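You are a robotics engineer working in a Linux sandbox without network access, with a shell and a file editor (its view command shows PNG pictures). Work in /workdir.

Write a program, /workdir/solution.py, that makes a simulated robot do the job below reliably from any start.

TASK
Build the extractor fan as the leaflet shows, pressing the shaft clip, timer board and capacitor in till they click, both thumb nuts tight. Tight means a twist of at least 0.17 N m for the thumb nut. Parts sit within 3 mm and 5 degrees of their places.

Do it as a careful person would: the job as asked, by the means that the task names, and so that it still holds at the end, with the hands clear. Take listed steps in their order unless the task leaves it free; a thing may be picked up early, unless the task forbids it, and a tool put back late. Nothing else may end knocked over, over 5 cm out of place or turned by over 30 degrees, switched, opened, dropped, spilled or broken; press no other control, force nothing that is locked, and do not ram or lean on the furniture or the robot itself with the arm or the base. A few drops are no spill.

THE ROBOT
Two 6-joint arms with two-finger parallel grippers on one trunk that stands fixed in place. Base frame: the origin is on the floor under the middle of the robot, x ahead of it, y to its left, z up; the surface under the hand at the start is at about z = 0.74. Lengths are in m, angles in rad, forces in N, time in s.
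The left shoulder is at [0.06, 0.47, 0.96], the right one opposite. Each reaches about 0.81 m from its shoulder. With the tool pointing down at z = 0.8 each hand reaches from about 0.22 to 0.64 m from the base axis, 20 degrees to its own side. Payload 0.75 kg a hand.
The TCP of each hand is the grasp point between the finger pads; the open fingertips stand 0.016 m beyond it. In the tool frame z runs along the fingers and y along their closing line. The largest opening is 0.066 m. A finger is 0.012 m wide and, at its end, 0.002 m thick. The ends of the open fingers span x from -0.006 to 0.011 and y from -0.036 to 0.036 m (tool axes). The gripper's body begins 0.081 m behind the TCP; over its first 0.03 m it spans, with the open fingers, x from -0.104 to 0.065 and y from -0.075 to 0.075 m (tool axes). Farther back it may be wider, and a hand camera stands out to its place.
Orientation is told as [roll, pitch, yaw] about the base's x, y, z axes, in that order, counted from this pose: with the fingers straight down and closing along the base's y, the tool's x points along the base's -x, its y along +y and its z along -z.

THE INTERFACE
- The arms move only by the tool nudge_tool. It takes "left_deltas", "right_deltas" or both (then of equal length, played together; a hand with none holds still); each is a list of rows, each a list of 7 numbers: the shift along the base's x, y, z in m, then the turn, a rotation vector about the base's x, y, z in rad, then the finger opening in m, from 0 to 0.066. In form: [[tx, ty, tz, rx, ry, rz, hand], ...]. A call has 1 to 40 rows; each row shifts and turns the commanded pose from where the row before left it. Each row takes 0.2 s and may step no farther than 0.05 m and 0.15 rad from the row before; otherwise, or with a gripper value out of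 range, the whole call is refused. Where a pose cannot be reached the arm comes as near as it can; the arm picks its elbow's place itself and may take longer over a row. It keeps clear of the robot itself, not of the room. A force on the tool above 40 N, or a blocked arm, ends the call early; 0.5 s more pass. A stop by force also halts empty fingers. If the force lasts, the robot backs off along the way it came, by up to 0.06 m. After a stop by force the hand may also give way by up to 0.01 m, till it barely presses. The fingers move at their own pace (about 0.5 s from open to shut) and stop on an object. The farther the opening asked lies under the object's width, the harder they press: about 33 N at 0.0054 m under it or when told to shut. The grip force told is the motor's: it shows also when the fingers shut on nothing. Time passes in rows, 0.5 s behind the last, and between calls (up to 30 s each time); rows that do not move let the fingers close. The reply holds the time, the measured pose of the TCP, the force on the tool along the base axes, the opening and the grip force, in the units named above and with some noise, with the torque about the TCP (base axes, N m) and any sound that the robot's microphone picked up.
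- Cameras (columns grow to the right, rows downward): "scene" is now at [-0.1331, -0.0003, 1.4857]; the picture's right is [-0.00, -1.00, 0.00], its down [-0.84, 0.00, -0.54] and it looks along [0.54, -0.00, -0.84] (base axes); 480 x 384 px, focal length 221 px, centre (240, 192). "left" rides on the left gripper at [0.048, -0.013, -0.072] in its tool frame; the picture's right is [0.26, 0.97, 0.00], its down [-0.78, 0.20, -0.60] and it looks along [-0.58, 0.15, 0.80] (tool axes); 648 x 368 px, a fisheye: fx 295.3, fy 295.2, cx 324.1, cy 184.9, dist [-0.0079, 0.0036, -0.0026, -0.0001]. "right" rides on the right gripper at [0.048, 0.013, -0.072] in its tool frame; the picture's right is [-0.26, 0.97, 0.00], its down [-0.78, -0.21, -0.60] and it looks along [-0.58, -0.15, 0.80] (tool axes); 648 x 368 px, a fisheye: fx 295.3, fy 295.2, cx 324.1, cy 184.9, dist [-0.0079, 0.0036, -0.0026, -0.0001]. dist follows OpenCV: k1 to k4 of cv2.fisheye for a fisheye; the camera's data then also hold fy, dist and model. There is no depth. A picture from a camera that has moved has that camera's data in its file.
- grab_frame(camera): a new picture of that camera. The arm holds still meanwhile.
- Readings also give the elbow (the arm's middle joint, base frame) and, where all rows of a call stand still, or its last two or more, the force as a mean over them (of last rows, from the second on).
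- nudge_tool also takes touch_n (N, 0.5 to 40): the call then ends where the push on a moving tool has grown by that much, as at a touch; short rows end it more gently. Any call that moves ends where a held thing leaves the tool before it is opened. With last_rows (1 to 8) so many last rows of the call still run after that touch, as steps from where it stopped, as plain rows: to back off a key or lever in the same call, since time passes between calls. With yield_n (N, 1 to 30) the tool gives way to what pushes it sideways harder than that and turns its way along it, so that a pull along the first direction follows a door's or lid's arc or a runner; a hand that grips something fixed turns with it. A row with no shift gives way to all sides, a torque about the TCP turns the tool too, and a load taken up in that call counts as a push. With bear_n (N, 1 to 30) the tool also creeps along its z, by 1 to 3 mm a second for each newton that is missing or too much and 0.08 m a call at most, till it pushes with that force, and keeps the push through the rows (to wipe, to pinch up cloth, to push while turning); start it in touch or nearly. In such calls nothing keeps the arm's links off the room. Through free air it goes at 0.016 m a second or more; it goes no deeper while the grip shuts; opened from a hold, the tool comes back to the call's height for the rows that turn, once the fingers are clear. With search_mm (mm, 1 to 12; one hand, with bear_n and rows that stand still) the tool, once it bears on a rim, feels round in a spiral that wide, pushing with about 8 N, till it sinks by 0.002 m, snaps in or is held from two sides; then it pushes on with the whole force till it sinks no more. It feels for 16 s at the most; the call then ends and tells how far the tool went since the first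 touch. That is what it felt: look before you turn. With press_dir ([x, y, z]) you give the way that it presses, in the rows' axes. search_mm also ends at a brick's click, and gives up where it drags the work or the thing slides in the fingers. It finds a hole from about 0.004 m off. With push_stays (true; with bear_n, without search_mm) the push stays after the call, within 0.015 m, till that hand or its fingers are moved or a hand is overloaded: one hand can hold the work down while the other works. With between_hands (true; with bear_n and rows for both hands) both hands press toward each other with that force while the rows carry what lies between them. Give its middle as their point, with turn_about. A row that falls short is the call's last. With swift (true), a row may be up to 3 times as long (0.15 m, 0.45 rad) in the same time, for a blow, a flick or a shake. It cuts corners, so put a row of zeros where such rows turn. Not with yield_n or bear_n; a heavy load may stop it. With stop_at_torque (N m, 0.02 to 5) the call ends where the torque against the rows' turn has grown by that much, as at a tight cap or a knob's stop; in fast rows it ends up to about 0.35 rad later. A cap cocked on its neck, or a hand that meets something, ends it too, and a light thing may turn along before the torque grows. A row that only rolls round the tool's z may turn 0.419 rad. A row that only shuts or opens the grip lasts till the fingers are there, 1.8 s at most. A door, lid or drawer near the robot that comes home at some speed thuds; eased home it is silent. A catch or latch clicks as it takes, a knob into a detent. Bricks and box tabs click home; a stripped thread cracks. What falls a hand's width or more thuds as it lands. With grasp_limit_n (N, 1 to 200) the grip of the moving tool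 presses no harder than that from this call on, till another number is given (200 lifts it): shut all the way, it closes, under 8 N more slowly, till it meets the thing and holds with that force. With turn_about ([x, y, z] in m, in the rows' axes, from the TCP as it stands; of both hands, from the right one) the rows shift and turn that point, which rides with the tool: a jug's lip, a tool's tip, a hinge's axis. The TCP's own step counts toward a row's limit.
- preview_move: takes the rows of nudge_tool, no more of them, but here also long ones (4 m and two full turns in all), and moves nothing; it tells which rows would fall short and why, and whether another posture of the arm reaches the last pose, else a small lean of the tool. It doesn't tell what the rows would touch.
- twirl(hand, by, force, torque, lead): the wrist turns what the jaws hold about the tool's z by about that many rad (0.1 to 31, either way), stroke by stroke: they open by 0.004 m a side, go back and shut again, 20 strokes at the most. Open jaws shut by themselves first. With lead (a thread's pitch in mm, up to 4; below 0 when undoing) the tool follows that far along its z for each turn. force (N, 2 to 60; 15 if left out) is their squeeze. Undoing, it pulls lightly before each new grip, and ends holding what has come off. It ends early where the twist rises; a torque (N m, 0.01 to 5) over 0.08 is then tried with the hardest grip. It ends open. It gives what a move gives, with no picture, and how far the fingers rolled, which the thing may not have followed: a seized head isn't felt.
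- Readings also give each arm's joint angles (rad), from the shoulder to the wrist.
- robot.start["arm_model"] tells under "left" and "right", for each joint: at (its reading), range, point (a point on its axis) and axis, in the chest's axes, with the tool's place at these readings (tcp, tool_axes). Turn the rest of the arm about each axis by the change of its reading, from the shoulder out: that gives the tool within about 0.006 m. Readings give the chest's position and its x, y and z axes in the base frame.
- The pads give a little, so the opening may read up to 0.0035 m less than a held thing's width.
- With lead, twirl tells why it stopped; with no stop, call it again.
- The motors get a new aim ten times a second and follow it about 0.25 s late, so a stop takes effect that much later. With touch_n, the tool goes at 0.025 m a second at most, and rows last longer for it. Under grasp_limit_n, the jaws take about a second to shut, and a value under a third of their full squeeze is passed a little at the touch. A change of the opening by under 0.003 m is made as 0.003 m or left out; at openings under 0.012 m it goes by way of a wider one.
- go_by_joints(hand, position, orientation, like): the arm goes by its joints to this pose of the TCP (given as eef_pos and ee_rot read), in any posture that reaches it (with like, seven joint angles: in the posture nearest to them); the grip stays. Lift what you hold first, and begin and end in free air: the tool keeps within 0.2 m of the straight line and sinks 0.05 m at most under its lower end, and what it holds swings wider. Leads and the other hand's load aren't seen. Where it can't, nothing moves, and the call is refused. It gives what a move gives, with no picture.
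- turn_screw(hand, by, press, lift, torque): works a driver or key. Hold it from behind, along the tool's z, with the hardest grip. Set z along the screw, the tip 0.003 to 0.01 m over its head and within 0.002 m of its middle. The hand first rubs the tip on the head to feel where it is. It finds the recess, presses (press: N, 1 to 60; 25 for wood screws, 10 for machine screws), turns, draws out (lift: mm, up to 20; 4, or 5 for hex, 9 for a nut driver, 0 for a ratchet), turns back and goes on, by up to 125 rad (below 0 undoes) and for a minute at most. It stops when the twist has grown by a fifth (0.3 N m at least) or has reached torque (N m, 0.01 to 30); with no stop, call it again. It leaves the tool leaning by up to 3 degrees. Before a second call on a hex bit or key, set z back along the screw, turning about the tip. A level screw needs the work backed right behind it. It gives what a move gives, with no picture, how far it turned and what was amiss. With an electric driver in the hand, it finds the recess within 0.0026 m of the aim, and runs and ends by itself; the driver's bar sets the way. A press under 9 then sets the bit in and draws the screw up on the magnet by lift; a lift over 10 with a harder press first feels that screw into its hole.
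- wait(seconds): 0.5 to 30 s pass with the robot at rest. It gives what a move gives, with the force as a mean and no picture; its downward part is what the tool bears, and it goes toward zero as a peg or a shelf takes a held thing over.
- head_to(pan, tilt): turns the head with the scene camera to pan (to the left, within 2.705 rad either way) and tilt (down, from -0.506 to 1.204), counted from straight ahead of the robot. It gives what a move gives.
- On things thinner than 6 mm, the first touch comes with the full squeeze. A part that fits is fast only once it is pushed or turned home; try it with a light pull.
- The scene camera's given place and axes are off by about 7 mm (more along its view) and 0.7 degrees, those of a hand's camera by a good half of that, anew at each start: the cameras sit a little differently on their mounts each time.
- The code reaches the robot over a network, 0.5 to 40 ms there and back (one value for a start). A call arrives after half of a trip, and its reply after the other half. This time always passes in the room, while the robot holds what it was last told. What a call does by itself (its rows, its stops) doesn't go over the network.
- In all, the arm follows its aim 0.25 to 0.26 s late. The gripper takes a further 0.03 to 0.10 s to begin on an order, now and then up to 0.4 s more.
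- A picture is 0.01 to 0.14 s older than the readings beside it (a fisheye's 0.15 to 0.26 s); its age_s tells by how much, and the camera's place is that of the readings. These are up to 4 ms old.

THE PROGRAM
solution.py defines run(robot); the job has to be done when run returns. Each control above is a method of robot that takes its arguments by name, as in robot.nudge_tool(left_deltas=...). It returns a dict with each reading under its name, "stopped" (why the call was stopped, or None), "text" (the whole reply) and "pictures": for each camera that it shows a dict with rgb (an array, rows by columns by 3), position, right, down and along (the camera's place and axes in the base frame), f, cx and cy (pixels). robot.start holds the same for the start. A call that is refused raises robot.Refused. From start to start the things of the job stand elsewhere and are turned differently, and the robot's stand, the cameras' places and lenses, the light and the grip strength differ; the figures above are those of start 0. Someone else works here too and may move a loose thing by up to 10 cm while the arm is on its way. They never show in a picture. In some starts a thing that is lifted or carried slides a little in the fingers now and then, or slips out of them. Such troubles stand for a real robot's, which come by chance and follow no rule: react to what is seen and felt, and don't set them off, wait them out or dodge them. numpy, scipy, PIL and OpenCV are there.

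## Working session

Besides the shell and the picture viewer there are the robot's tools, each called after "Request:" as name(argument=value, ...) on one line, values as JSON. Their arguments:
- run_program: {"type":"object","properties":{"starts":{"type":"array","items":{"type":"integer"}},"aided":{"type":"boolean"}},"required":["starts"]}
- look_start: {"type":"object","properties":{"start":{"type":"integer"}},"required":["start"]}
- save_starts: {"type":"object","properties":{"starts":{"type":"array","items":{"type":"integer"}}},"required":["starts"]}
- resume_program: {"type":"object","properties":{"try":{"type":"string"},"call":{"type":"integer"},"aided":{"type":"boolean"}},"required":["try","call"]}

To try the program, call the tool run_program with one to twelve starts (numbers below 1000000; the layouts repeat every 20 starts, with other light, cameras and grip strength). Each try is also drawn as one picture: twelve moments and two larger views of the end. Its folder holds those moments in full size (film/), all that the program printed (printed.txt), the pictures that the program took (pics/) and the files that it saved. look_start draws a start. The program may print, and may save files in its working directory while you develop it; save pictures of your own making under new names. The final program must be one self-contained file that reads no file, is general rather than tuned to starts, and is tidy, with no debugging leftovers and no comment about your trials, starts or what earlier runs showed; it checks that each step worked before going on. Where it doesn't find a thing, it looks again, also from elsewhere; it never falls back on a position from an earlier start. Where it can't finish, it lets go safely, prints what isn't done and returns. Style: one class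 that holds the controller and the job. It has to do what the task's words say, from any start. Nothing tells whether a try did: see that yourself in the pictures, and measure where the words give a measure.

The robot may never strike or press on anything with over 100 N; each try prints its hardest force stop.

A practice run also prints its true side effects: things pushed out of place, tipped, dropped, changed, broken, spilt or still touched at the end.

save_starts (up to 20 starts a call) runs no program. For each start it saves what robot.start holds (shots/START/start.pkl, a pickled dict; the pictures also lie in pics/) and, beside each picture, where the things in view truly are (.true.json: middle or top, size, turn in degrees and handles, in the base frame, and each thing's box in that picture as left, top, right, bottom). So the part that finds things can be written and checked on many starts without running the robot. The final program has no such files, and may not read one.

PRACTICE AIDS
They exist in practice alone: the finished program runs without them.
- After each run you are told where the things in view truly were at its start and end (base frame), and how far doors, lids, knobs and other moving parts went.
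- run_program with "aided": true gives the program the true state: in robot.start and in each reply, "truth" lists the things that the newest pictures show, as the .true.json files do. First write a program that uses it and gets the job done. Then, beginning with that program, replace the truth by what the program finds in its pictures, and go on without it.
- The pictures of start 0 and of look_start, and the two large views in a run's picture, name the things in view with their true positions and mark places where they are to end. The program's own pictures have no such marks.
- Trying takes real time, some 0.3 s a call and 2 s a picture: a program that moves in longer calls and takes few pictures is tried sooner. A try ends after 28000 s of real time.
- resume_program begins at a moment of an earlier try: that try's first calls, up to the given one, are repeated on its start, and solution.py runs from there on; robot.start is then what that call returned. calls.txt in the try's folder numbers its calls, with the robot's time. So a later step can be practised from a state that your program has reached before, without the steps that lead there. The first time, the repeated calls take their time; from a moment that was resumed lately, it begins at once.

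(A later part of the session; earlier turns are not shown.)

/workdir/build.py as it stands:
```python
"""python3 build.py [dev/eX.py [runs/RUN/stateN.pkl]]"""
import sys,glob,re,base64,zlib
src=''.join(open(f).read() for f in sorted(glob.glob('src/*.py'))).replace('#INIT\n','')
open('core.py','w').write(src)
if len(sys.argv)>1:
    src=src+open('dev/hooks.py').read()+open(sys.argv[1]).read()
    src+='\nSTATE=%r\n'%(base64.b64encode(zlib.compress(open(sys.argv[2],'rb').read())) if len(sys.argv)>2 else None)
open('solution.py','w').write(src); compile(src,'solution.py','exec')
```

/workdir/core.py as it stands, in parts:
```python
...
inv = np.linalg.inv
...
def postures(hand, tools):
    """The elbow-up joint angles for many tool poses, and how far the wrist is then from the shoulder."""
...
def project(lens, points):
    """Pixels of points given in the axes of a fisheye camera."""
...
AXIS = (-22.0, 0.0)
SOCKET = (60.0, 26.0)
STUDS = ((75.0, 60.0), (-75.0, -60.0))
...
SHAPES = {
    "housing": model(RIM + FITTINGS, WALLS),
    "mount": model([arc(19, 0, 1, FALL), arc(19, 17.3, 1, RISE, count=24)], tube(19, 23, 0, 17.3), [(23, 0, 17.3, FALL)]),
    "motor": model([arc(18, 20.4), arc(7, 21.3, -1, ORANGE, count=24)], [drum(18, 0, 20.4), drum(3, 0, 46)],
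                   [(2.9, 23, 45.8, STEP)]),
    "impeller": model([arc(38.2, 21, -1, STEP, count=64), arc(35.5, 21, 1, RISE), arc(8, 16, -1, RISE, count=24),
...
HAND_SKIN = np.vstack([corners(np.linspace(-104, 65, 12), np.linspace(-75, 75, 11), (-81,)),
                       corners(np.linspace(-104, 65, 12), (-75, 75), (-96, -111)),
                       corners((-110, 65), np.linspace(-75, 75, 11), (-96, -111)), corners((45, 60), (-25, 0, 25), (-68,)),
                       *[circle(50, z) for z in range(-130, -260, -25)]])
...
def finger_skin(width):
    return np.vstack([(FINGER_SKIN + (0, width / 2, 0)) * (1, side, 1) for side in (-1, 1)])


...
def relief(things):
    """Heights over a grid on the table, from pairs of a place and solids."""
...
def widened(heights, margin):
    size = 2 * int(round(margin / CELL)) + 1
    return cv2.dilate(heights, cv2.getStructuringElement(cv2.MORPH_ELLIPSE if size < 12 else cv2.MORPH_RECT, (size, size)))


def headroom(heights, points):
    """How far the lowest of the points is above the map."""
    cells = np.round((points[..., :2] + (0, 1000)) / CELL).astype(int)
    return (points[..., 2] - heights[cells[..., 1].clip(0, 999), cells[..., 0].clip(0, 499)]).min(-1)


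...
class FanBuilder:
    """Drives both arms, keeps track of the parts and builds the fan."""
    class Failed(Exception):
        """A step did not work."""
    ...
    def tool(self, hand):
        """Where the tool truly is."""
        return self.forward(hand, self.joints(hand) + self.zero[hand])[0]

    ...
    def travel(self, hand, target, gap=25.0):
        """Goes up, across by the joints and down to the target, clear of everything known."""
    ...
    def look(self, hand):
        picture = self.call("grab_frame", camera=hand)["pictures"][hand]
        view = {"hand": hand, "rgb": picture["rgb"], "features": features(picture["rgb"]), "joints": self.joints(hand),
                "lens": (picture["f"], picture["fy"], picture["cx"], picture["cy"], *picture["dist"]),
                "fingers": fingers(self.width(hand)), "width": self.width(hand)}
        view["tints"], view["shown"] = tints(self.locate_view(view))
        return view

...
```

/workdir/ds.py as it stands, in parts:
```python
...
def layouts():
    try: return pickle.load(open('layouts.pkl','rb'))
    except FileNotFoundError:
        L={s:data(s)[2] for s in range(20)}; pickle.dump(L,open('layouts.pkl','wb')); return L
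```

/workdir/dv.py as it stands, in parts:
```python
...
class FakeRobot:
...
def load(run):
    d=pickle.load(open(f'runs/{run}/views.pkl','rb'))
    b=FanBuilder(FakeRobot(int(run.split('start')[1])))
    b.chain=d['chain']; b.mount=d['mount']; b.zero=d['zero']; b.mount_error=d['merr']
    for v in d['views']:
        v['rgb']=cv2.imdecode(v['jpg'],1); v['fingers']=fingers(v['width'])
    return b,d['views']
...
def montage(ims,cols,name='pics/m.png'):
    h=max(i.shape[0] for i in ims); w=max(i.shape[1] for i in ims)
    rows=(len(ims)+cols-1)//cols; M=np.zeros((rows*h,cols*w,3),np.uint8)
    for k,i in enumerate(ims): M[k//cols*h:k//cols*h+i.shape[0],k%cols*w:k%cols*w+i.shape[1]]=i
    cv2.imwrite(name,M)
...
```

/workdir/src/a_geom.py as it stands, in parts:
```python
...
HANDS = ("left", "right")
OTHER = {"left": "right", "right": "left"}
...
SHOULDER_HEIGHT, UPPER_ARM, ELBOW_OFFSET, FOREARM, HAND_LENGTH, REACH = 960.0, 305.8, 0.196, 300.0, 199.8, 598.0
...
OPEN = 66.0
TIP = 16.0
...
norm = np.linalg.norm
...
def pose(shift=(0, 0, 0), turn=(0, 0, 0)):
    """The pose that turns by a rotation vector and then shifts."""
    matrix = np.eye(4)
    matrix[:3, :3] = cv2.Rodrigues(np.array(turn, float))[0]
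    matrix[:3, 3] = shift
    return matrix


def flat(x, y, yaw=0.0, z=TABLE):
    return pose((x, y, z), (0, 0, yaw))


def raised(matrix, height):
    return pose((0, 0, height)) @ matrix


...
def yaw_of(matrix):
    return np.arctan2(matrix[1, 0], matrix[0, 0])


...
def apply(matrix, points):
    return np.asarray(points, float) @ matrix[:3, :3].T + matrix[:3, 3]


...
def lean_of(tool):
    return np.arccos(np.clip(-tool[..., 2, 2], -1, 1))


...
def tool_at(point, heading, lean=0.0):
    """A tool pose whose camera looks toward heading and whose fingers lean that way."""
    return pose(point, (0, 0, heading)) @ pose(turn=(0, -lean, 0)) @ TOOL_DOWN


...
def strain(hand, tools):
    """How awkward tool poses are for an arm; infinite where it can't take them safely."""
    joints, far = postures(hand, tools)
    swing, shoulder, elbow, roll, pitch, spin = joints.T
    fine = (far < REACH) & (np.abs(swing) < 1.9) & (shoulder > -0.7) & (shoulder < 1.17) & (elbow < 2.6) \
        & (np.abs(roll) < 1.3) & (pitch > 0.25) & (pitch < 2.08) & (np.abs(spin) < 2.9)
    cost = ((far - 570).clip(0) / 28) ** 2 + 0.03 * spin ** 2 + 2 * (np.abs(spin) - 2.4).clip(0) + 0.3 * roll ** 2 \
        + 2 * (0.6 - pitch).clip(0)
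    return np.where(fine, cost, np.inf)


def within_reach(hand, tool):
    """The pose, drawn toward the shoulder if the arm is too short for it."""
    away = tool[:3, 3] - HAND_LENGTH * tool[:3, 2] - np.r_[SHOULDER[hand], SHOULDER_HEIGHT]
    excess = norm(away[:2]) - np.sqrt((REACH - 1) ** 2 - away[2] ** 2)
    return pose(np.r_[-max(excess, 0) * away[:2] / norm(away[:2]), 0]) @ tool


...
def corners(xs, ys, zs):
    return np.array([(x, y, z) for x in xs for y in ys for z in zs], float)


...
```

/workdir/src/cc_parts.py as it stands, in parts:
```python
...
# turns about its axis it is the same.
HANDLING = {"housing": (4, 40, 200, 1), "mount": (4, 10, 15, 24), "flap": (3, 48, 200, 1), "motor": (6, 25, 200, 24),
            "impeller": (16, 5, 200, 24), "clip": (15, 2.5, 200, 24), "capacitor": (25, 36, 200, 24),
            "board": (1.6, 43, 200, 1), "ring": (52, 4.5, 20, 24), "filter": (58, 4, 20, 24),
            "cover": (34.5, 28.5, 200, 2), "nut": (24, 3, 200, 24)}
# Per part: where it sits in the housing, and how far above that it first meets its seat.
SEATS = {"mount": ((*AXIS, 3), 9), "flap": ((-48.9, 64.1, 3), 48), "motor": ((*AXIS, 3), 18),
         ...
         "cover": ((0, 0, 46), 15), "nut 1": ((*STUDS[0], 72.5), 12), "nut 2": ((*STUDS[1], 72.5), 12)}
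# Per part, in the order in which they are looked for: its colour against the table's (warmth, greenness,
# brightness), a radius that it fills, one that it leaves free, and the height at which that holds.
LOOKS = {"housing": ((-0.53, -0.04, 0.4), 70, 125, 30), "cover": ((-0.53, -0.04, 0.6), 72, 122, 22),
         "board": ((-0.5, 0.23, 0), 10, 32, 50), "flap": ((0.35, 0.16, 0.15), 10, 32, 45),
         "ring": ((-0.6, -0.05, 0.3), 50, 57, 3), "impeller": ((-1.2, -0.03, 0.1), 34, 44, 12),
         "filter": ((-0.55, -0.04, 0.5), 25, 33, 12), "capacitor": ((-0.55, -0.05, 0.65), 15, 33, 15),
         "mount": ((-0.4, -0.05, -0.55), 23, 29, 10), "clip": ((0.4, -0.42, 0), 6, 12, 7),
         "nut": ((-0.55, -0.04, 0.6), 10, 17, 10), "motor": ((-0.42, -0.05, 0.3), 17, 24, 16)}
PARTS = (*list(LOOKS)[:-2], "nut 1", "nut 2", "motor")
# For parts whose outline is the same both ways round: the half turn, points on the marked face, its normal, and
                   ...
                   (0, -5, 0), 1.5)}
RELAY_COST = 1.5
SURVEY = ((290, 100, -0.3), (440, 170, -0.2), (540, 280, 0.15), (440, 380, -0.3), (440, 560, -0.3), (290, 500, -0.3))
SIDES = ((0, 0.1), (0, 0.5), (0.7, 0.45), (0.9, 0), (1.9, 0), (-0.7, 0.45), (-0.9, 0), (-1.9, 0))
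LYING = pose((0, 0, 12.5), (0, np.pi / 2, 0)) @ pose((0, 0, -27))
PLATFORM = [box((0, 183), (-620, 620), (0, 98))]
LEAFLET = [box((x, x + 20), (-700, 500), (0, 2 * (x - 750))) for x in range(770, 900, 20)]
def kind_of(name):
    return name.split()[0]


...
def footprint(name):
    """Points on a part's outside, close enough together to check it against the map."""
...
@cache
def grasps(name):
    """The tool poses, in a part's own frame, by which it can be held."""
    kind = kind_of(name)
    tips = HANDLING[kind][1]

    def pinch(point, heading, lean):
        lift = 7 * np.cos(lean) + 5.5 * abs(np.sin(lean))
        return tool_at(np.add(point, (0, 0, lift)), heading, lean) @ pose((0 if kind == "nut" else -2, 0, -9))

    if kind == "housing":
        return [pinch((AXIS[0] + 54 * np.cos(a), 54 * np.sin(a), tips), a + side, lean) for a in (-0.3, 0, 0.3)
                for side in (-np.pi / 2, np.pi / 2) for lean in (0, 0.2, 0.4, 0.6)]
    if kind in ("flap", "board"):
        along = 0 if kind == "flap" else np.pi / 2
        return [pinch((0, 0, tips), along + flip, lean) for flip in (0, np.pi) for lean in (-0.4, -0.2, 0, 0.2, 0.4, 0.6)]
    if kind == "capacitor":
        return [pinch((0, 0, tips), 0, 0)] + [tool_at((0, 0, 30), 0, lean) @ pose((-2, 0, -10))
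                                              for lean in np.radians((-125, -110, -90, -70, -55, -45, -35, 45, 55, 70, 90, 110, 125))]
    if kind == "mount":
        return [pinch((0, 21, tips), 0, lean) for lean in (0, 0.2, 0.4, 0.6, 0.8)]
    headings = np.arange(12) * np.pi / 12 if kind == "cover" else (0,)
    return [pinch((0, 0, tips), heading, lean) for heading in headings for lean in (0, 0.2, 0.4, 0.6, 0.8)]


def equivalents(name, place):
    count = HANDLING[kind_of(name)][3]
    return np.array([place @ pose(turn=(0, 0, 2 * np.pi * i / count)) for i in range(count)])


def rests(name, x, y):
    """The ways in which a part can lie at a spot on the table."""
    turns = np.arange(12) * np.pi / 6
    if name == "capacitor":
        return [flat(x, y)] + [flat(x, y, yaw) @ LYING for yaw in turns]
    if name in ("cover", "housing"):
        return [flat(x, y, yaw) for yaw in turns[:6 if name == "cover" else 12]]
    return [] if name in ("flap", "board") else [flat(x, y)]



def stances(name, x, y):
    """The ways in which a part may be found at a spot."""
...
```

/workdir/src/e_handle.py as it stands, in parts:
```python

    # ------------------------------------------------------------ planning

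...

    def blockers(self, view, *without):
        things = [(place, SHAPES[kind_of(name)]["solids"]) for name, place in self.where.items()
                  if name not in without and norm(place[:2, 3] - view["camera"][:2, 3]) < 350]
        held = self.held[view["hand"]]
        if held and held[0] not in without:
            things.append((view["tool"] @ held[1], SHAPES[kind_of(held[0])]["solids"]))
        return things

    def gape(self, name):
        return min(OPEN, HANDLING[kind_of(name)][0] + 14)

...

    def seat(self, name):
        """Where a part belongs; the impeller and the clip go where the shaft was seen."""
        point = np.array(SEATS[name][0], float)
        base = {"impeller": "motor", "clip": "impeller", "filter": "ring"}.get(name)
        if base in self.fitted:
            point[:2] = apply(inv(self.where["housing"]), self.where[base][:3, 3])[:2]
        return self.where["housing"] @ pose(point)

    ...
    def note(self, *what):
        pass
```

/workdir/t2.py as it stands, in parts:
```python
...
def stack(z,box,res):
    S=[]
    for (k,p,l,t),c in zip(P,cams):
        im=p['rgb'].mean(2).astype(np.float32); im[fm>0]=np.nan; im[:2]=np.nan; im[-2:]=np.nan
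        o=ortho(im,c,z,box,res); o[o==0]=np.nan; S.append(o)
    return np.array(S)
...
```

```bash
cd /workdir && cp -r src src_old1 && python3 - <<'E'
p='src/cc_parts.py'; s=open(p).read()
a=s.index("@cache\ndef grasps"); b=s.index("def equivalents")
s=s[:a]+'''@cache
def grasps(name):
    """The ways to hold a part: the tool's pose in the part's frame, the width between the fingers and a cost."""
    kind = kind_of(name)
    width, tips = HANDLING[kind][:2]

    def pinch(x, y, heading, lean, cost=0.0):
        lift = 7 * np.cos(lean) + 5.5 * abs(np.sin(lean))
        return tool_at((x, y, tips + lift), heading, lean) @ pose((0 if kind == "nut" else -2, 0, -9)), width, cost

    if kind == "housing":
        return [pinch(AXIS[0] + 54 * np.cos(a), 54 * np.sin(a), a + side, lean, 1.5 * a * a) for a in np.linspace(-0.9, 0.9, 7)
                for side in (-np.pi / 2, np.pi / 2) for lean in LEANS[:5]]
    if kind in ("flap", "board"):
        along = 0 if kind == "flap" else np.pi / 2
        return [pinch(0, 0, along + flip, lean) for flip in (0, np.pi) for lean in (-0.4, -0.2, *LEANS[:5])]
    if kind == "capacitor":
        tip, slopes = pose((-2, 0, -10)), np.radians((-142, -135, -125, -110, -90, -70, -55, -45, -38))
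        return [pinch(0, 0, 0, 0),
                *[(tool_at((0, 0, z), 0, side * slope) @ tip, width, abs(z - 30) / 40)
                  for z in (30, 14, 44) for slope in slopes for side in (-1, 1)],
                *[(pose((0, 0, 27), (0, 0, turn)) @ pose(turn=(side * np.pi / 2, 0, 0)) @ tip, 54, 0.5)
                  for turn in (0, np.pi / 24) for side in (-1, 1)],
                *[(pose((0, 0, z), (skew, 0, 0)) @ tool_at((0, 0, 0), 0, slope) @ tip, 54, 3 + 3 * abs(skew))
                  for z in (14, 40) for skew in (-0.8, -0.4, 0.4, 0.8) for slope in (*slopes[[0, -1]], *-slopes[[0, -1]])]]
    if kind == "mount":
        return [pinch(0, 21, 0, lean) for lean in LEANS]
    if kind == "cover":
        return [pinch(0, 0, heading, lean) for heading in np.arange(12) * np.pi / 12 for lean in (*LEANS, 1.0)]
    return [pinch(0, 0, 0, lean) for lean in LEANS]


def tampers(name):
    """The ways to press on a part with the fingertips, in the form of grasps."""
    top, opening = footprint(name)[:, 2].max(), 40.5 if name == "mount" else 0.0
    return [(tool_at((0, 0, top), heading, lean) @ pose((-2, 0, -TIP)), opening, 0.0)
            for heading in (0, np.pi) for lean in (0, 0.2)]


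@cache
def braces(name):
    """Tool poses in the housing's frame that hold the cover down, out of the way of a hand that turns this nut."""
    points = [*corners((-80, 80), (-40, 0, 40), (72.3,)), *corners((-45, 0, 45), (-68, 68), (72.3,))]
    tools = [tool_at(point, heading, lean) @ pose((-2, 0, -TIP)) for point in points
             for heading in np.arange(10) * np.pi / 5 for lean in (0.45, 0.7)]
    return np.array([tool for tool in tools if norm(apply(tool, HAND_SKIN)[:, :2] - SEATS[name][0][:2], axis=1).min() > 140])


'''+s[b:]
s=s.replace('''    return [] if name in ("flap", "board") else [flat(x, y)]



def stances''','''    return [] if name in ("flap", "board") else [flat(x, y)]


def stances''')
s=s.replace('"flap": (3, 48, 200, 1)','"flap": (3, 51, 200, 1)')
a=s.index("# Per part: where it sits"); b=s.index("# Per part, in the order in which they are looked")
s=s[:a]+'''# Per part, in the leaflet's order: where it sits in the housing, how far above that it first meets its seat,
# and how hard it is pressed in (N).
SEATS = {"mount": ((*AXIS, 4), 8, 8), "flap": ((-48.9, 64.1, 4), 47, 8), "motor": ((*AXIS, 4), 18, 18),
         "impeller": ((*AXIS, 26), 24, 12), "clip": ((*AXIS, 41), 9, 20), "board": ((60, -34, 6), 13, 20),
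         "capacitor": ((*SOCKET, 4), 17, 20), "ring": ((*AXIS, 50.3), 6, 5), "filter": ((*AXIS, 53), 12, 5),
         "cover": ((0, 0, 46), 15, 6), "nut 1": ((*STUDS[0], 77.3), 7, 3), "nut 2": ((*STUDS[1], 77.3), 7, 3)}
CLICKING = ("clip", "board", "capacitor")
NUTS = ("nut 1", "nut 2")
'''+s[b:]
s=s.replace('PARTS = (*list(LOOKS)[:-2], "nut 1", "nut 2", "motor")','PARTS = (*list(LOOKS)[:-2], *NUTS, "motor")')
s=s.replace("RELAY_COST = 1.5\n","RELAY_COST = 1.5\nLEANS = (0, 0.2, 0.4, 0.6, 0.75, 0.9)\n")
open(p,'w').write(s)
p='src/a_geom.py'; s=open(p).read()
s=s.replace("(shoulder < 1.17)","(shoulder < 1.19)").replace("(pitch > 0.25)","(pitch > 0.15)")
s=s.replace("        + 2 * (0.6 - pitch).clip(0)\n","        + 2 * (0.6 - pitch).clip(0) + 10 * (shoulder - 1.12).clip(0)\n")
open(p,'w').write(s)
E
cat > src/de_plan.py <<'E'

    # ------------------------------------------------------------ planning

    def heights(self, *without, things=None):
        things = self.where if things is None else things
        return relief([(flat(0, 0), PLATFORM + LEAFLET)] + [(place, SHAPES[kind_of(name)]["solids"])
                                                            for name, place in things.items() if name not in without])

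    def maps(self, *without, things=None):
        """Height maps for the fingers (tight and roomy) and for the rest of the hand."""
        heights = self.heights(*without, things=things)
        return [widened(heights, margin) for margin in (2, 6, 8)]

    def options(self, hand, name, place, maps, grips, room=14.0, lean_cost=2.0):
        """For each grasp of a part at a place: the least cost and the tool pose that has it."""
        tools = equivalents(name, place)[None] @ np.array([grip[0] for grip in grips])[:, None]
        level = np.abs(tools[..., 2, 1]) < 0.14
        costs = np.full(level.shape, np.inf)
        if level.any():
            costs[level] = effort(hand, tools[level]) + lean_cost * lean_of(tools[level]) ** 2
        least, chosen = np.full(len(grips), np.inf), tools[:, 0].copy()
        for i in np.flatnonzero(np.isfinite(costs.min(1))):
            skin = finger_skin(min(OPEN, grips[i][1] + room))
            for k in np.argsort(costs[i]):
                if costs[i, k] >= least[i]:
                    break
                tight, roomy, wide = (headroom(heights, apply(tools[i, k], points))
                                      for heights, points in zip(maps, (skin, skin, HAND_SKIN)))
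                cost = costs[i, k] + (np.inf if tight < 0.3 or wide < 4 else (roomy < 0.3) + 0.5 * (wide < 15))
                if cost < least[i]:
                    least[i], chosen[i] = cost, tools[i, k]
        return least + [grip[2] for grip in grips], chosen

    def rate(self, name, place, maps, *terms):
        """The cost of every grasp of a part at a place, the left hand's first."""
        return np.concatenate([self.options(hand, name, place, maps, grasps(name), *terms)[0] for hand in HANDS])

    def rate_seat(self, name, seat, maps):
        return self.rate(name, seat, maps, 8.0, 12.0 if HANDLING[kind_of(name)][3] > 2 else 4.0)

    def free_places(self, name, keep_off=()):
        """Places on the table, within reach, where a part could be put down."""
        things = [(place, SHAPES["housing"]["solids"]) for place in keep_off]
        heights = widened(np.maximum(self.heights(name), relief(things)), 22)
        step = 60 if name in ("cover", "housing", "capacitor") else 30
        places = [place for x in range(240, 560, step) for y in range(-420, 421, step) for place in rests(name, x, y)]
        return [place for place in places if headroom(heights, apply(place, footprint(name))) > -1]

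    def route(self, name, goal, seated):
        """The first leg of the best way to the goal, by regrasping on the table if need be.

        It gives the hand, the grasp, the place to go to and whether that is the goal."""
        maps, places = self.maps(name), [self.where[name], goal]
        costs = [self.rate(name, places[0], maps), self.rate_seat(name, goal, maps) if seated else self.rate(name, goal, maps)]
        if not np.isfinite(costs[0].min() + costs[1].min()):
            raise self.Failed(f"no hand gets at the {name} or at its place")
        if (costs[0] + costs[1]).min() > costs[0].min() + costs[1].min() + RELAY_COST:
            places += self.free_places(name, [goal] if name == "housing" and False else ())
            costs += [self.rate(name, place, maps) + 0.2 for place in places[2:]]
        costs, spots = np.array(costs), np.array([place[:2, 3] for place in places])
        legs = np.array([(cost + costs).min(1) + norm(spots - spot, axis=1) / 600 for cost, spot in zip(costs, spots)])
        totals, before = dijkstra(legs + RELAY_COST, indices=0, return_predecessors=True)
        if not np.isfinite(totals[1]):
            raise self.Failed(f"there is no way to carry the {name}")
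        first = 1
        while before[first] != 0:
            first = before[first]
        side, grip = divmod((costs[0] + costs[first]).argmin(), len(grasps(name)))
        self.note("route", name, HANDS[side], grip, totals[1], places[first][:3, 3], first == 1)
        return HANDS[side], grasps(name)[grip], places[first], first == 1

    def nut_work(self, name, stands):
        """For each place of the housing, turning hand and brace of the other hand: the cost of tightening a nut."""
        studs, holds = stands @ pose(SEATS[name][0]), stands[:, None] @ braces(name)
        costs = []
        for hand, side in zip(HANDS, (1, -1)):
            turning = np.min([effort(hand, studs @ tool_at((0, 0, 15), heading)) for heading in (0, 2.1, 4.2)], 0)
            apart = side * (studs[:, None, 1, 3] - holds[..., 1, 3] + HAND_LENGTH * holds[..., 1, 2])
            costs.append(2 * turning[:, None] + effort(OTHER[hand], holds) + np.where(apart > 110, 0, np.inf))
        return np.stack(costs, 1)

    def rough_costs(self, name, goals, lean_cost):
        """The cost of carrying a part to each of many goals, by the arms' reach alone."""
        grips = grasps(name)
        picks = self.rate(name, self.where[name], self.maps(things={})).reshape(2, -1)
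        turns = equivalents(name, np.eye(4))[::max(1, HANDLING[kind_of(name)][3] // 3)]
        upright = [i for i, grip in enumerate(grips) if lean_of(grip[0]) < 0.1][:4]
        direct, best = np.full((2, len(goals)), np.inf)
        for hand, pick in zip(HANDS, picks):
            for i in {*upright, *[i for i in np.argsort(pick)[:3 if len(turns) > 2 else 10] if np.isfinite(pick[i])]}:
                cost = effort(hand, goals[:, None] @ (turns @ grips[i][0])).min(1) + lean_cost * lean_of(grips[i][0]) ** 2
                direct, best = np.minimum(direct, pick[i] + cost), np.minimum(best, cost)
        return np.minimum(direct, best + min(picks.min(), 9) + 2 * RELAY_COST) if rests(name, 0, 0) else direct

    def crowded(self, name, stands):
        """For each place of the housing: whether this thing lies in its way."""
        points = apply(self.where[name], footprint(name))[:, :2]
        points = cv2.convexHull(points.astype(np.float32))[:, 0]
        points = np.vstack([points, (points + np.roll(points, 1, 0)) / 2, points.mean(0)])
        own = (points - stands[:, None, :2, 3]) @ stands[:, :2, :2]
        return (np.abs(own - (0, 11.5)) < (90 + 18, 86.5 + 18)).all(2).any(1)

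    def judge_stand(self, stand):
        """The cost of the job with the housing at this place, and the parts that have to make way first."""
        things, total, in_way = {**self.where, "housing": stand}, 0.0, []
        for name in SEATS:
            maps = self.maps(name, things=things)
            pick, seat = self.rate(name, things.pop(name), maps), self.rate_seat(name, stand @ pose(SEATS[name][0]), maps)
            if stand is not self.where["housing"] and (self.crowded(name, stand[None])[0] or not np.isfinite(pick.min())):
                in_way.append(name)
                pick = self.rate(name, self.where[name], self.maps(name)) + 2 * RELAY_COST
            total += min((pick + seat).min(), pick.min() + seat.min() + 2 * RELAY_COST if rests(name, 0, 0) else np.inf)
            if name in CLICKING + ("mount",):
                total += min(self.options(hand, name, stand @ pose(SEATS[name][0]), maps, tampers(name), 0.0, 12.0)[0].min()
                             for hand in HANDS)
            if not np.isfinite(total):
                break
        return total + sum(self.nut_work(name, stand[None]).min() for name in NUTS), in_way

    def choose_stand(self):
        """The best place for the housing, and the parts that have to make way for it."""
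        here, maps = self.where["housing"], self.maps("housing")
        stands = np.array([flat(*spot) for spot in corners(range(295, 500, 20), range(-240, 361, 30), np.arange(24) * np.pi / 12)])
        costs = sum(self.crowded(name, stands) * (2 * RELAY_COST if name not in ("flap", "board", "holder") else 1e3)
                    for name in self.where if name != "housing") + norm(stands[:, :2, 3] - here[:2, 3], axis=1) / 600
        costs += 1e3 * ((stands @ np.c_[footprint("housing"), np.ones(len(footprint("housing")))].T)[:, 0].min(1) < 200)
        for name in ("flap", "board", *NUTS, "housing", "cover", "motor", "capacitor", "filter"):
            stands, costs = stands[costs < 1e3], costs[costs < 1e3]
            if name in NUTS:
                costs += self.nut_work(name, stands).min((1, 2))
            else:
                goals = stands if name == "housing" else stands @ pose(SEATS[name][0])
                costs += self.rough_costs(name, goals, 2.0 if name == "housing" else 4.0) * (4 if name == "motor" else 1)
        choices, lifts = [(*self.judge_stand(here), here)], self.rate("housing", here, maps)
        while len(choices) < 40 and costs.min(initial=1e3) < 1e3 and (len(choices) < 12 or min(c[0] for c in choices) > 1e3):
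            stand = stands[costs.argmin()]
            costs[np.abs(stands - stand)[:, :2].max(1)[:, [0, 3]].dot((1 / 0.3, 1 / 35)) < 1] = np.inf
            total, in_way = self.judge_stand(stand)
            drops = self.rate("housing", stand, self.maps("housing", *in_way))
            carry = min((lifts + drops).min(), lifts.min() + drops.min() + 4 * RELAY_COST)
            choices.append((total + carry + 2 * RELAY_COST, in_way, stand))
        total, in_way, stand = min(choices, key=lambda choice: choice[0])
        self.note("stand", stand[:2, 3], np.degrees(yaw_of(stand)), in_way, total, np.array([c[0] for c in choices]))
        if not np.isfinite(total):
            raise self.Failed("there is no place for the housing at which the hands can fit every part")
        return stand, in_way
E
python3 - <<'E'
p='/workdir/src/a_geom.py'; s=open(p).read()
s=s.replace('''def within_reach(hand, tool):''','''def effort(hand, tools):
    """The strain at tool poses and on the way up from them."""
    every = tools.reshape(-1, 4, 4)
    return ((strain(hand, every) + strain(hand, raised(every, 45))) / 2).reshape(tools.shape[:-2])


def within_reach(hand, tool):''')
open(p,'w').write(s)
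p='/workdir/src/e_handle.py'; s=open(p).read()
a=s.index("    # ------------------------------------------------------------ planning"); b=s.index("    def seat(self, name)")
blk=s[s.index("    def blockers"):s.index("    def gape")]
s=s[:a]+blk+s[b:]
open(p,'w').write(s)
E
python3 build.py && cat > t33.py <<'E'
from ds import *
import time
L=layouts()
for s in eval(sys.argv[1]):
    b=FanBuilder(FakeRobot(s)); b.where=dict(L[s]); t=time.time(); H=b.where['housing']
    b.note=lambda *a: print(s,H[:2,3].round(),round(np.degrees(yaw_of(H))),'->',*[np.round(x,1) if isinstance(x,(float,np.ndarray)) else x for x in a[1:]],'%.0fs'%(time.time()-t),flush=True)
    try: b.choose_stand()
    except b.Failed as e: print(e)
E
(python3 t33.py "range(0,10)" > /tmp/o1.txt 2>&1 & python3 t33.py "range(10,20)" > /tmp/o2.txt 2>&1; wait; cat /tmp/o1.txt /tmp/o2.txt | cut -c1-260)
```

```text
0 [639. 124.] 81 -> [295.  30.] -90.0 ['motor'] 15.1 [ inf 18.4 15.1 15.6 16.  15.5 15.8 16.6 16.5 18.6 22.  16.7] 3s
1 [400. 131.] -175 -> [295.  30.] 180.0 [] 20.5 [ inf 20.5 20.9 20.8 20.8 21.9 21.9 22.5 22.6 22.8 24.3 23.5] 3s
2 [570.  80.] 173 -> [295.  90.] -90.0 ['motor'] 14.6 [ inf 15.5 14.7 14.6 15.2 15.1 17.3 16.7 17.  17.3 15.4 17.3] 3s
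3 [544.   8.] 1 -> [315. -30.] 0.0 [] 16.3 [ inf 18.9 17.2 16.3 17.8 18.  19.6 19.7 20.2 16.9 17.2 16.5] 3s
4 [457. 137.] -99 -> [295.  30.] 180.0 [] 18.3 [ inf 18.3 18.7 18.8 18.7 19.2 18.9 19.2 19.7 19.6 22.6 19.8] 3s
5 [503. 130.] -83 -> [295.  90.] 180.0 ['clip'] 22.4 [ inf 22.4 22.9 23.  23.3 23.5 23.1 26.  25.1 25.  26.4 26.3] 3s
6 [569.  51.] 171 -> [295.  30.] 0.0 ['motor'] 20.4 [ inf 20.4 21.8 25.1 25.4 25.7 25.  24.7 24.  25.8 27.4 23.8] 3s
7 [599. 193.] -110 -> [295.  30.] 180.0 [] 14.4 [ inf 14.4 16.1 14.7 14.7 17.9 15.4 16.  15.5 20.6 20.3 21.1] 3s
8 [401. 264.] -180 -> [315. 150.] 15.0 ['nut 1'] 24.9 [ inf 24.9 35.1 40.  33.8] 2s
9 [538.  61.] -93 -> [295. -60.] -90.0 ['filter'] 16.0 [ inf 16.  16.6 17.8  inf 18.6 23.7 21.2 16.8 16.9 17.3 18.3] 3s
10 [604. 174.] 72 -> [315. 120.] 15.0 [] 19.4 [ inf 19.4 20.1 20.7 21.2 21.7 22.7] 2s
11 [520. 210.] 15 -> [520.  209.9] 15.0 [] inf [inf inf inf inf inf inf inf inf inf inf inf inf inf inf inf inf inf inf inf inf inf inf inf inf inf inf inf inf inf inf inf inf inf inf inf inf inf inf inf inf] 7s
there is no place for the housing at which the hands can fit every part
12 [385.  77.] 102 -> [295.  60.] 180.0 [] 13.2 [ inf 13.5 13.2 14.8 13.9 14.5 15.  13.2 16.6 14.3 14.6 14.9] 3s
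13 [592.  85.] -7 -> [295.  60.] 180.0 ['impeller', 'capacitor'] 18.8 [ inf 18.8 19.6 20.7 19.8 20.5  inf  inf  inf 20.7 21.1 21.9] 3s
14 [418. 330.] 2 -> [295.  60.] 180.0 [] 11.3 [ inf 11.9 11.3 11.7 12.  13.2 15.9 16.5 14.7 14.8 17.  14.4] 3s
15 [500. 198.] -90 -> [315. 120.] -15.0 ['motor'] 26.3 [ inf 26.3 27.2 26.3 26.6 26.9 27.  26.6 28.3 28.6  inf 30.9] 3s
16 [365. 134.] 88 -> [295.  30.] 180.0 ['mount'] 12.2 [ inf 13.  12.2 12.3 13.3 13.3 13.1 14.3 14.7 13.9 15.  15.3] 3s
17 [392.  39.] -178 -> [391.6  39.5] -178.0 [] 16.4 [16.4 17.9 17.6 22.  18.4 19.2 22.5 22.2 22.3 20.2 25.7 21.3] 3s
18 [516. 113.] -90 -> [295.  90.] 180.0 ['nut 2'] 19.9 [ inf 19.9 21.5 21.8 22.8 25.  23.1 25.2 24.2 24.1 24.3 25.9] 3s
19 [360. 162.] -90 -> [295.  30.] 180.0 [] 15.6 [ inf 15.6 15.7 16.  17.8 18.6 17.8 18.2 19.5 19.1 20.4 19.8] 3s
```

```bash
cd /workdir && cat > t34.py <<'E'
from ds import *
L=layouts()
def breakdown(b,stand):
    things={**b.where,'housing':stand}; out=[]
    for name in SEATS:
        maps=b.maps(name,things=things); S=stand@pose(SEATS[name][0])
        pick,seat=b.rate(name,things.pop(name),maps),b.rate_seat(name,S,maps)
        out.append('%s %.1f/%.1f/%.1f'%(name[:4],pick.min(),seat.min(),(pick+seat).min()))
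        if name in CLICKING+('mount',): out[-1]+='t%.1f'%min(b.options(h,name,S,maps,tampers(name),0.,12.)[0].min() for h in HANDS)
    print('   ',*out,[b.nut_work(n,stand[None]).min((0,2)).round(1) for n in NUTS])
print([len(braces(n)) for n in NUTS])
for s in eval(sys.argv[1]):
    b=FanBuilder(FakeRobot(s)); b.where=dict(L[s]); print(s); breakdown(b,b.where['housing'])
    try: breakdown(b,b.choose_stand()[0])
    except b.Failed: pass
b=FanBuilder(FakeRobot(11)); W=b.where=dict(L[11]); n='capacitor'
tools=(equivalents(n,W[n])[None]@np.array([g[0] for g in grasps(n)])[:,None]); ok=np.abs(tools[...,2,1])<0.14
for i in range(len(tools)):
    if ok[i].any():
        j,far=postures('right',tools[i][ok[i]]); k=far.argmin()
        if far[k]<600 and j[k,1]<1.25: print(i,far[k].round(),j[k],lean_of(tools[i][ok[i]][k]).round(2))
E
python3 t34.py "(1,8,10,12,15,16,19)"
```

```text
[4, 4]
1
    moun 0.0/0.1/0.1t0.0 flap 0.0/0.0/inf moto 0.0/0.0/0.0 impe 0.0/0.0/0.0 clip 0.5/0.0/2.5t0.0 boar 0.0/0.0/3.6t0.0 capa 0.4/0.1/inft0.0 ring 0.1/0.0/0.6 filt 0.0/0.0/6.0 cove 0.7/0.0/2.9 nut  1.0/0.0/5.5 nut  0.8/0.0/inf [array([inf, inf]), array([0.2, inf])]
    moun 0.0/0.1/0.1t0.0 flap 0.0/0.0/0.0 moto 0.0/0.0/0.0 impe 0.0/0.0/0.0 clip 0.5/0.0/2.5t0.0 boar 0.0/0.0/0.0t0.0 capa 0.4/0.0/inft0.0 ring 0.1/0.0/0.6 filt 0.0/0.0/0.0 cove 0.7/0.0/2.4 nut  1.0/0.0/5.6 nut  0.8/0.0/5.1 [array([inf, 0.3]), array([0.4, inf])]
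8
    moun 0.8/0.1/7.6t0.0 flap 0.0/0.0/0.5 moto 0.0/0.0/0.0 impe 0.1/0.0/0.1 clip 0.0/0.0/0.0t0.0 boar 0.0/0.0/0.0t0.0 capa 0.1/0.0/inft0.0 ring 0.1/0.0/0.6 filt 0.0/0.0/12.8 cove 0.2/0.0/inf nut  0.0/0.0/0.0 nut  0.3/0.0/2.4 [array([inf, inf]), array([0.8, inf])]
    moun 0.8/0.6/inft0.0 flap 0.0/0.0/0.0 moto 0.0/0.0/0.0 impe 0.1/0.0/0.1 clip 0.0/0.0/0.0t0.0 boar 0.0/0.0/0.7t0.0 capa 0.1/1.1/inft0.0 ring 0.1/0.0/0.6 filt 0.0/0.0/2.6 cove 0.2/0.0/2.3 nut  0.2/0.0/0.7 nut  0.3/0.0/2.4 [array([0.4, inf]), array([inf,  1.])]
10
    moun 0.0/inf/inft0.7 flap 0.0/0.1/0.5 moto 0.0/0.8/0.9 impe 0.0/0.8/0.9 clip 0.4/0.9/2.3t0.9 boar 0.1/0.6/inftinf capa 1.0/0.5/inft0.5 ring 0.1/0.9/1.0 filt 0.0/0.9/inf cove 0.8/0.5/inf nut  1.3/0.0/2.0 nut  0.0/4.5/5.5 [array([inf, inf]), array([inf, inf])]
    moun 0.0/0.6/0.6t0.0 flap 0.0/0.0/0.4 moto 0.0/0.0/0.0 impe 0.0/0.0/0.0 clip 0.3/0.0/2.4t0.0 boar 0.1/0.0/0.5t0.0 capa 0.9/1.1/inft0.0 ring 0.1/0.0/0.3 filt 0.0/0.0/1.5 cove 0.8/0.0/2.7 nut  1.3/0.0/2.0 nut  0.0/0.0/0.0 [array([0.6, inf]), array([inf, 0.3])]
12
    moun 0.0/1.0/1.0t0.0 flap 0.0/0.0/0.2 moto 0.0/0.0/0.0 impe 0.1/0.0/0.1 clip 1.0/0.0/5.4t0.0 boar 0.0/0.0/2.5t0.0 capa 0.5/0.0/inft0.0 ring 0.0/0.0/0.0 filt 0.0/0.0/1.0 cove 0.0/0.0/1.1 nut  0.0/0.0/0.0 nut  0.3/0.5/1.3 [array([0.5, inf]), array([inf, inf])]
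    moun 0.0/0.1/0.1t0.0 flap 0.0/0.0/0.0 moto 0.0/0.0/0.0 impe 0.1/0.0/0.1 clip 0.8/0.0/3.2t0.0 boar 0.0/0.0/0.3t0.0 capa 0.5/0.0/inft0.0 ring 0.0/0.0/0.0 filt 0.0/0.0/0.7 cove 0.0/0.0/0.3 nut  0.0/0.0/0.0 nut  0.3/0.0/1.3 [array([inf, 0.3]), array([0.3, inf])]
15
    moun 0.3/0.0/2.2t0.0 flap 0.0/0.0/0.3 moto 0.0/0.0/0.0 impe 0.0/0.0/0.0 clip 0.0/0.0/0.0t0.0 boar 0.1/0.0/0.5t0.0 capa inf/0.9/inft0.1 ring 0.0/0.0/0.0 filt 0.0/0.0/inf cove 0.3/0.0/inf nut  0.8/0.5/2.7 nut  0.1/0.0/0.1 [array([inf, inf]), array([inf, inf])]
    moun 0.3/0.6/1.7t0.0 flap 0.0/0.0/0.3 moto 0.5/0.0/1.1 impe 0.0/0.0/0.0 clip 0.0/0.0/0.0t0.0 boar 0.1/0.0/0.6t0.0 capa 7.2/0.1/inft0.0 ring 0.0/0.0/0.0 filt 0.0/0.0/2.4 cove 0.3/0.0/1.1 nut  0.3/0.0/2.3 nut  0.1/0.0/0.1 [array([0.3, inf]), array([inf, 0.9])]
16
    moun 0.0/1.0/1.0t0.0 flap 0.0/0.0/1.9 moto 0.0/0.0/0.0 impe 0.1/0.0/0.1 clip 0.0/0.0/0.0t0.0 boar 0.1/0.0/inft0.0 capa 0.2/0.0/inft0.0 ring 0.0/0.0/0.0 filt 0.0/0.0/2.6 cove 0.3/0.0/2.3 nut  0.0/0.0/0.0 nut  0.1/0.0/0.6 [array([0.2, inf]), array([inf, inf])]
    moun inf/0.1/inft0.0 flap 0.0/0.0/0.0 moto 0.0/0.0/0.0 impe 0.1/0.0/0.1 clip 0.0/0.0/0.0t0.0 boar 0.1/0.0/0.3t0.0 capa 0.2/0.0/inft0.0 ring 0.0/0.0/0.0 filt 0.0/0.0/0.0 cove 0.3/0.0/1.1 nut  0.0/0.0/0.0 nut  0.1/0.0/0.6 [array([inf, 0.3]), array([0.4, inf])]
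19
    moun 0.0/0.0/0.0t0.0 flap 0.1/0.0/1.4 moto 0.0/0.0/0.0 impe 0.3/0.0/0.9 clip 0.0/0.0/0.0t0.0 boar 0.3/0.0/inft0.0 capa 0.0/1.0/inft0.0 ring 0.0/0.0/0.0 filt 0.0/0.0/8.4 cove 2.4/0.0/6.0 nut  0.0/0.0/0.0 nut  0.3/0.0/1.2 [array([inf, inf]), array([0.5, inf])]
    moun 0.0/0.1/0.1t0.0 flap 0.1/0.0/0.3 moto 0.0/0.0/0.0 impe 0.3/0.0/0.8 clip 0.0/0.0/0.0t0.0 boar 0.3/0.0/0.5t0.0 capa 0.5/0.0/inft0.0 ring 0.0/0.0/0.0 filt 0.0/0.0/0.0 cove 2.4/0.0/6.2 nut  0.0/0.0/0.0 nut  0.3/0.0/1.1 [array([inf, 0.3]), array([0.4, inf])]
60 584.0 [ 0.6   1.24  0.73  0.72  0.37 -0.89] 0.91
74 582.0 [0.6  1.24 0.75 0.76 0.36 2.22] 0.91
76 573.0 [ 0.56  1.18  0.85  0.9   0.36 -1.09] 0.91
90 571.0 [0.56 1.18 0.87 0.93 0.35 2.01] 0.91
```

```bash
cd /workdir && ls runs/014_start12/film | head -20; python3 -c "
import cv2,glob
fs=sorted(glob.glob('runs/014_start12/film/*'))
ims=[cv2.imread(f) for f in fs]; print([i.shape for i in ims])
"
```

```text
00_824s.png
01_871s.png
02_871s.png
03_923s.png
04_974s.png
05_974s.png
06_1025s.png
07_1025s.png
08_1081s.png
09_1139s.png
10_1139s.png
11_1172s.png
[(400, 640, 3), (400, 640, 3), (400, 640, 3), (400, 640, 3), (400, 640, 3), (400, 640, 3), (400, 640, 3), (400, 640, 3), (400, 640, 3), (400, 640, 3), (400, 640, 3), (400, 640, 3)]
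```

View /workdir/runs/014_start12/film.png

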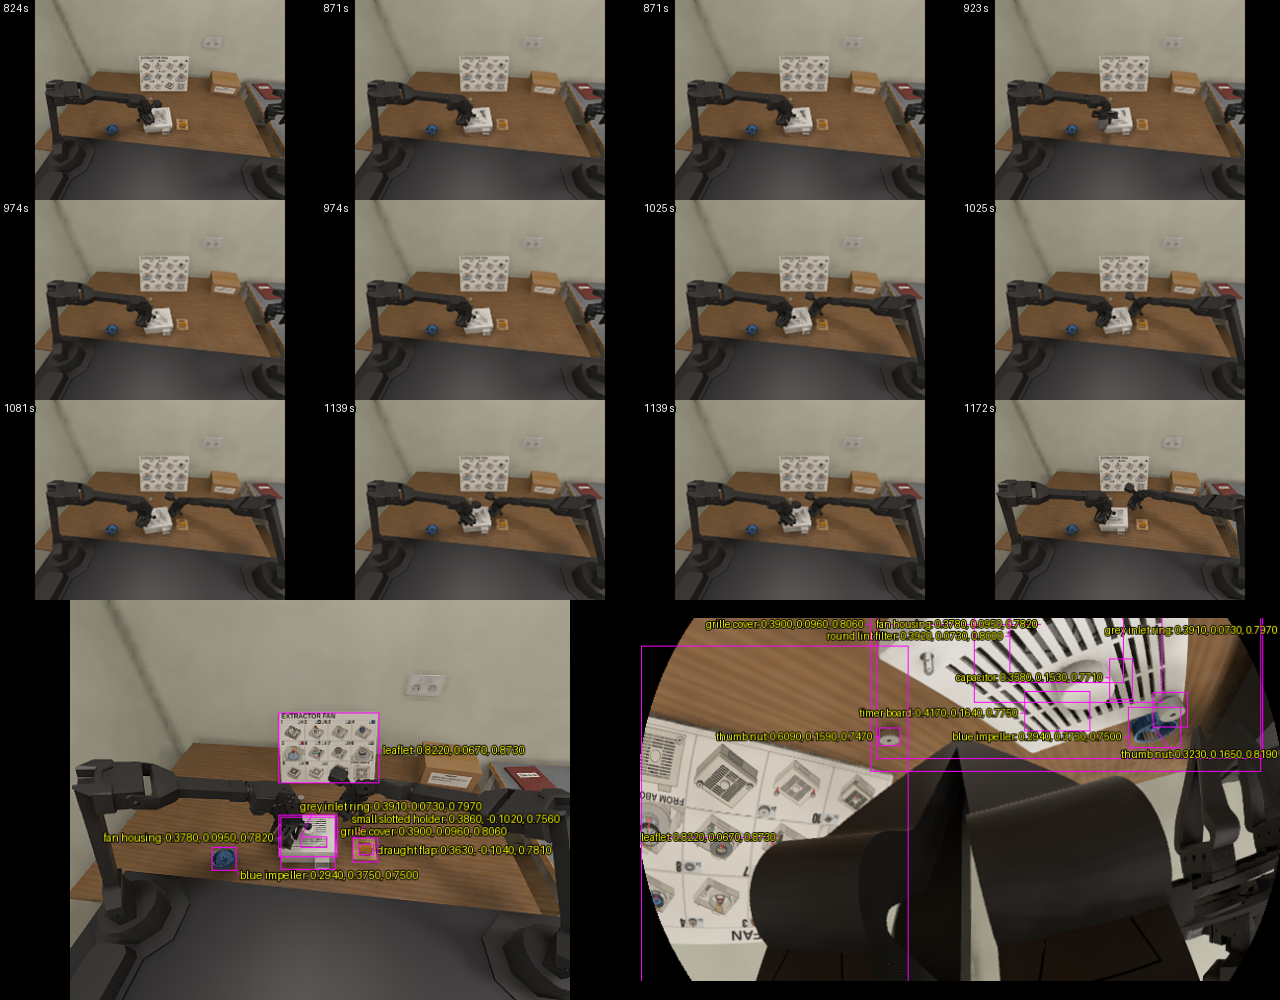

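```bash
cd /workdir && cat > dev/e8.py <<'E'
def experiment(b):
    b.travel('right',tool_at((400,-130,1000),0,0))
    k=0
    for T,R in ((tool_at((330,170,1060),-1.57,0.9),tool_at((400,-130,1000),0,0)),(tool_at((330,170,1060),-1.57,0.9),tool_at((400,-130,1000),1.57,0)),
                (tool_at((330,170,1060),-1.57,0.9),tool_at((400,-130,1080),1.3,1.4)),(tool_at((330,170,1060),-1.57,0.9),tool_at((400,-130,1000),-1.2,0))):
        b.travel('right',R); b.travel('left',T); v=b.look('left'); b.views[-1]['other']=b.tool('right'); b.views[-1]['ow']=b.width('right')
    b.grip('right',0); b.travel('right',tool_at((400,-130,1080),1.3,1.4)); v=b.look('left'); b.views[-1]['other']=b.tool('right'); b.views[-1]['ow']=b.width('right')
E
python3 build.py dev/e8.py
```

```text
(no output)
```

Request:
run_program(starts=[0], aided=true)

```text
start 0: the program ran to its end; ended at 44 s after 18 calls; force stops 0; side effects: none; picture: runs/017_start0/film.png
truly, at the start (base frame, m): fan housing middle [0.628, 0.126, 0.782], turned 81.0 degrees; draught flap middle [0.514, -0.051, 0.781], turned -96.0 degrees; rubber motor mount middle [0.423, 0.221, 0.748], turned -94.0 degrees; fan motor middle [0.38, 0.08, 0.763], turned 76.0 degrees; blue impeller middle [0.449, 0.456, 0.75], turned -55.0 degrees; grey inlet ring middle [0.617, 0.58, 0.747], turned -163.0 degrees; round lint filter middle [0.344, -0.171, 0.747], turned 98.0 degrees; grille cover middle [0.612, -0.231, 0.76], turned -12.0 degrees; red shaft clip middle [0.434, 0.374, 0.746], turned -164.0 degrees; timer board middle [0.555, -0.055, 0.779], turned 174.0 degrees; capacitor middle [0.43, -0.06, 0.752], turned 105.0 degrees; thumb nut middle [0.507, 0.338, 0.747], turned -108.0 degrees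; thumb nut middle [0.453, 0.126, 0.747], turned 91.0 degrees; small slotted holder middle [0.536, -0.053, 0.756], turned -96.0 degrees
truly, at the end (base frame, m): fan housing middle [0.628, 0.126, 0.782], turned 81.0 degrees; draught flap middle [0.514, -0.051, 0.781], turned -96.0 degrees; rubber motor mount middle [0.423, 0.221, 0.748], turned -94.0 degrees; fan motor middle [0.38, 0.08, 0.763], turned 76.0 degrees; blue impeller middle [0.449, 0.456, 0.75], turned -55.0 degrees; grey inlet ring middle [0.617, 0.58, 0.747], turned -163.0 degrees; round lint filter middle [0.344, -0.171, 0.747], turned 98.0 degrees; grille cover middle [0.612, -0.231, 0.76], turned -12.0 degrees; red shaft clip middle [0.434, 0.374, 0.746], turned -164.0 degrees; timer board middle [0.555, -0.055, 0.779], turned 174.0 degrees; capacitor middle [0.43, -0.06, 0.752], turned 105.0 degrees; thumb nut middle [0.507, 0.338, 0.747], turned -108.0 degrees; thumb nut middle [0.453, 0.126, 0.747], turned 91.0 degrees; small slotted holder middle [0.536, -0.053, 0.756], turned -96.0 degrees
```

```bash
cd /workdir && cat runs/017_start0/out.txt | head; cat > t35.py <<'E'
from dv import *
b,V=load('017_start0'); ims=[]
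def wire(im,v,T,xs,ys,zs,col):
    c=corners(xs,ys,zs)
    for i in range(8):
        for j in range(i):
            if (c[i]!=c[j]).sum()==1:
                p=project(v['lens'],apply(inv(v['camera'])@T,np.linspace(c[i],c[j],8)))*1.5
                cv2.polylines(im,[p.astype(np.int32)],False,col,1)
for v in V[:4]:
    im=cv2.resize((255*(v['rgb'][...,::-1]/255.)**0.55).astype(np.uint8),None,fx=1.5,fy=1.5)
    wire(im,v,v['other'],(-45,35),(-75,75),(-81,-111),(0,0,255)); wire(im,v,v['other'],(35,65),(-40,40),(-68,-111),(0,255,0)); wire(im,v,v['other'],(-110,-45),(-45,45),(-81,-111),(255,0,0))
    ims.append(im[::-1,::-1][:450,130:850])
montage(ims,2)
E
python3 t35.py
```

```text
[18 44s] cpu 0.4
```

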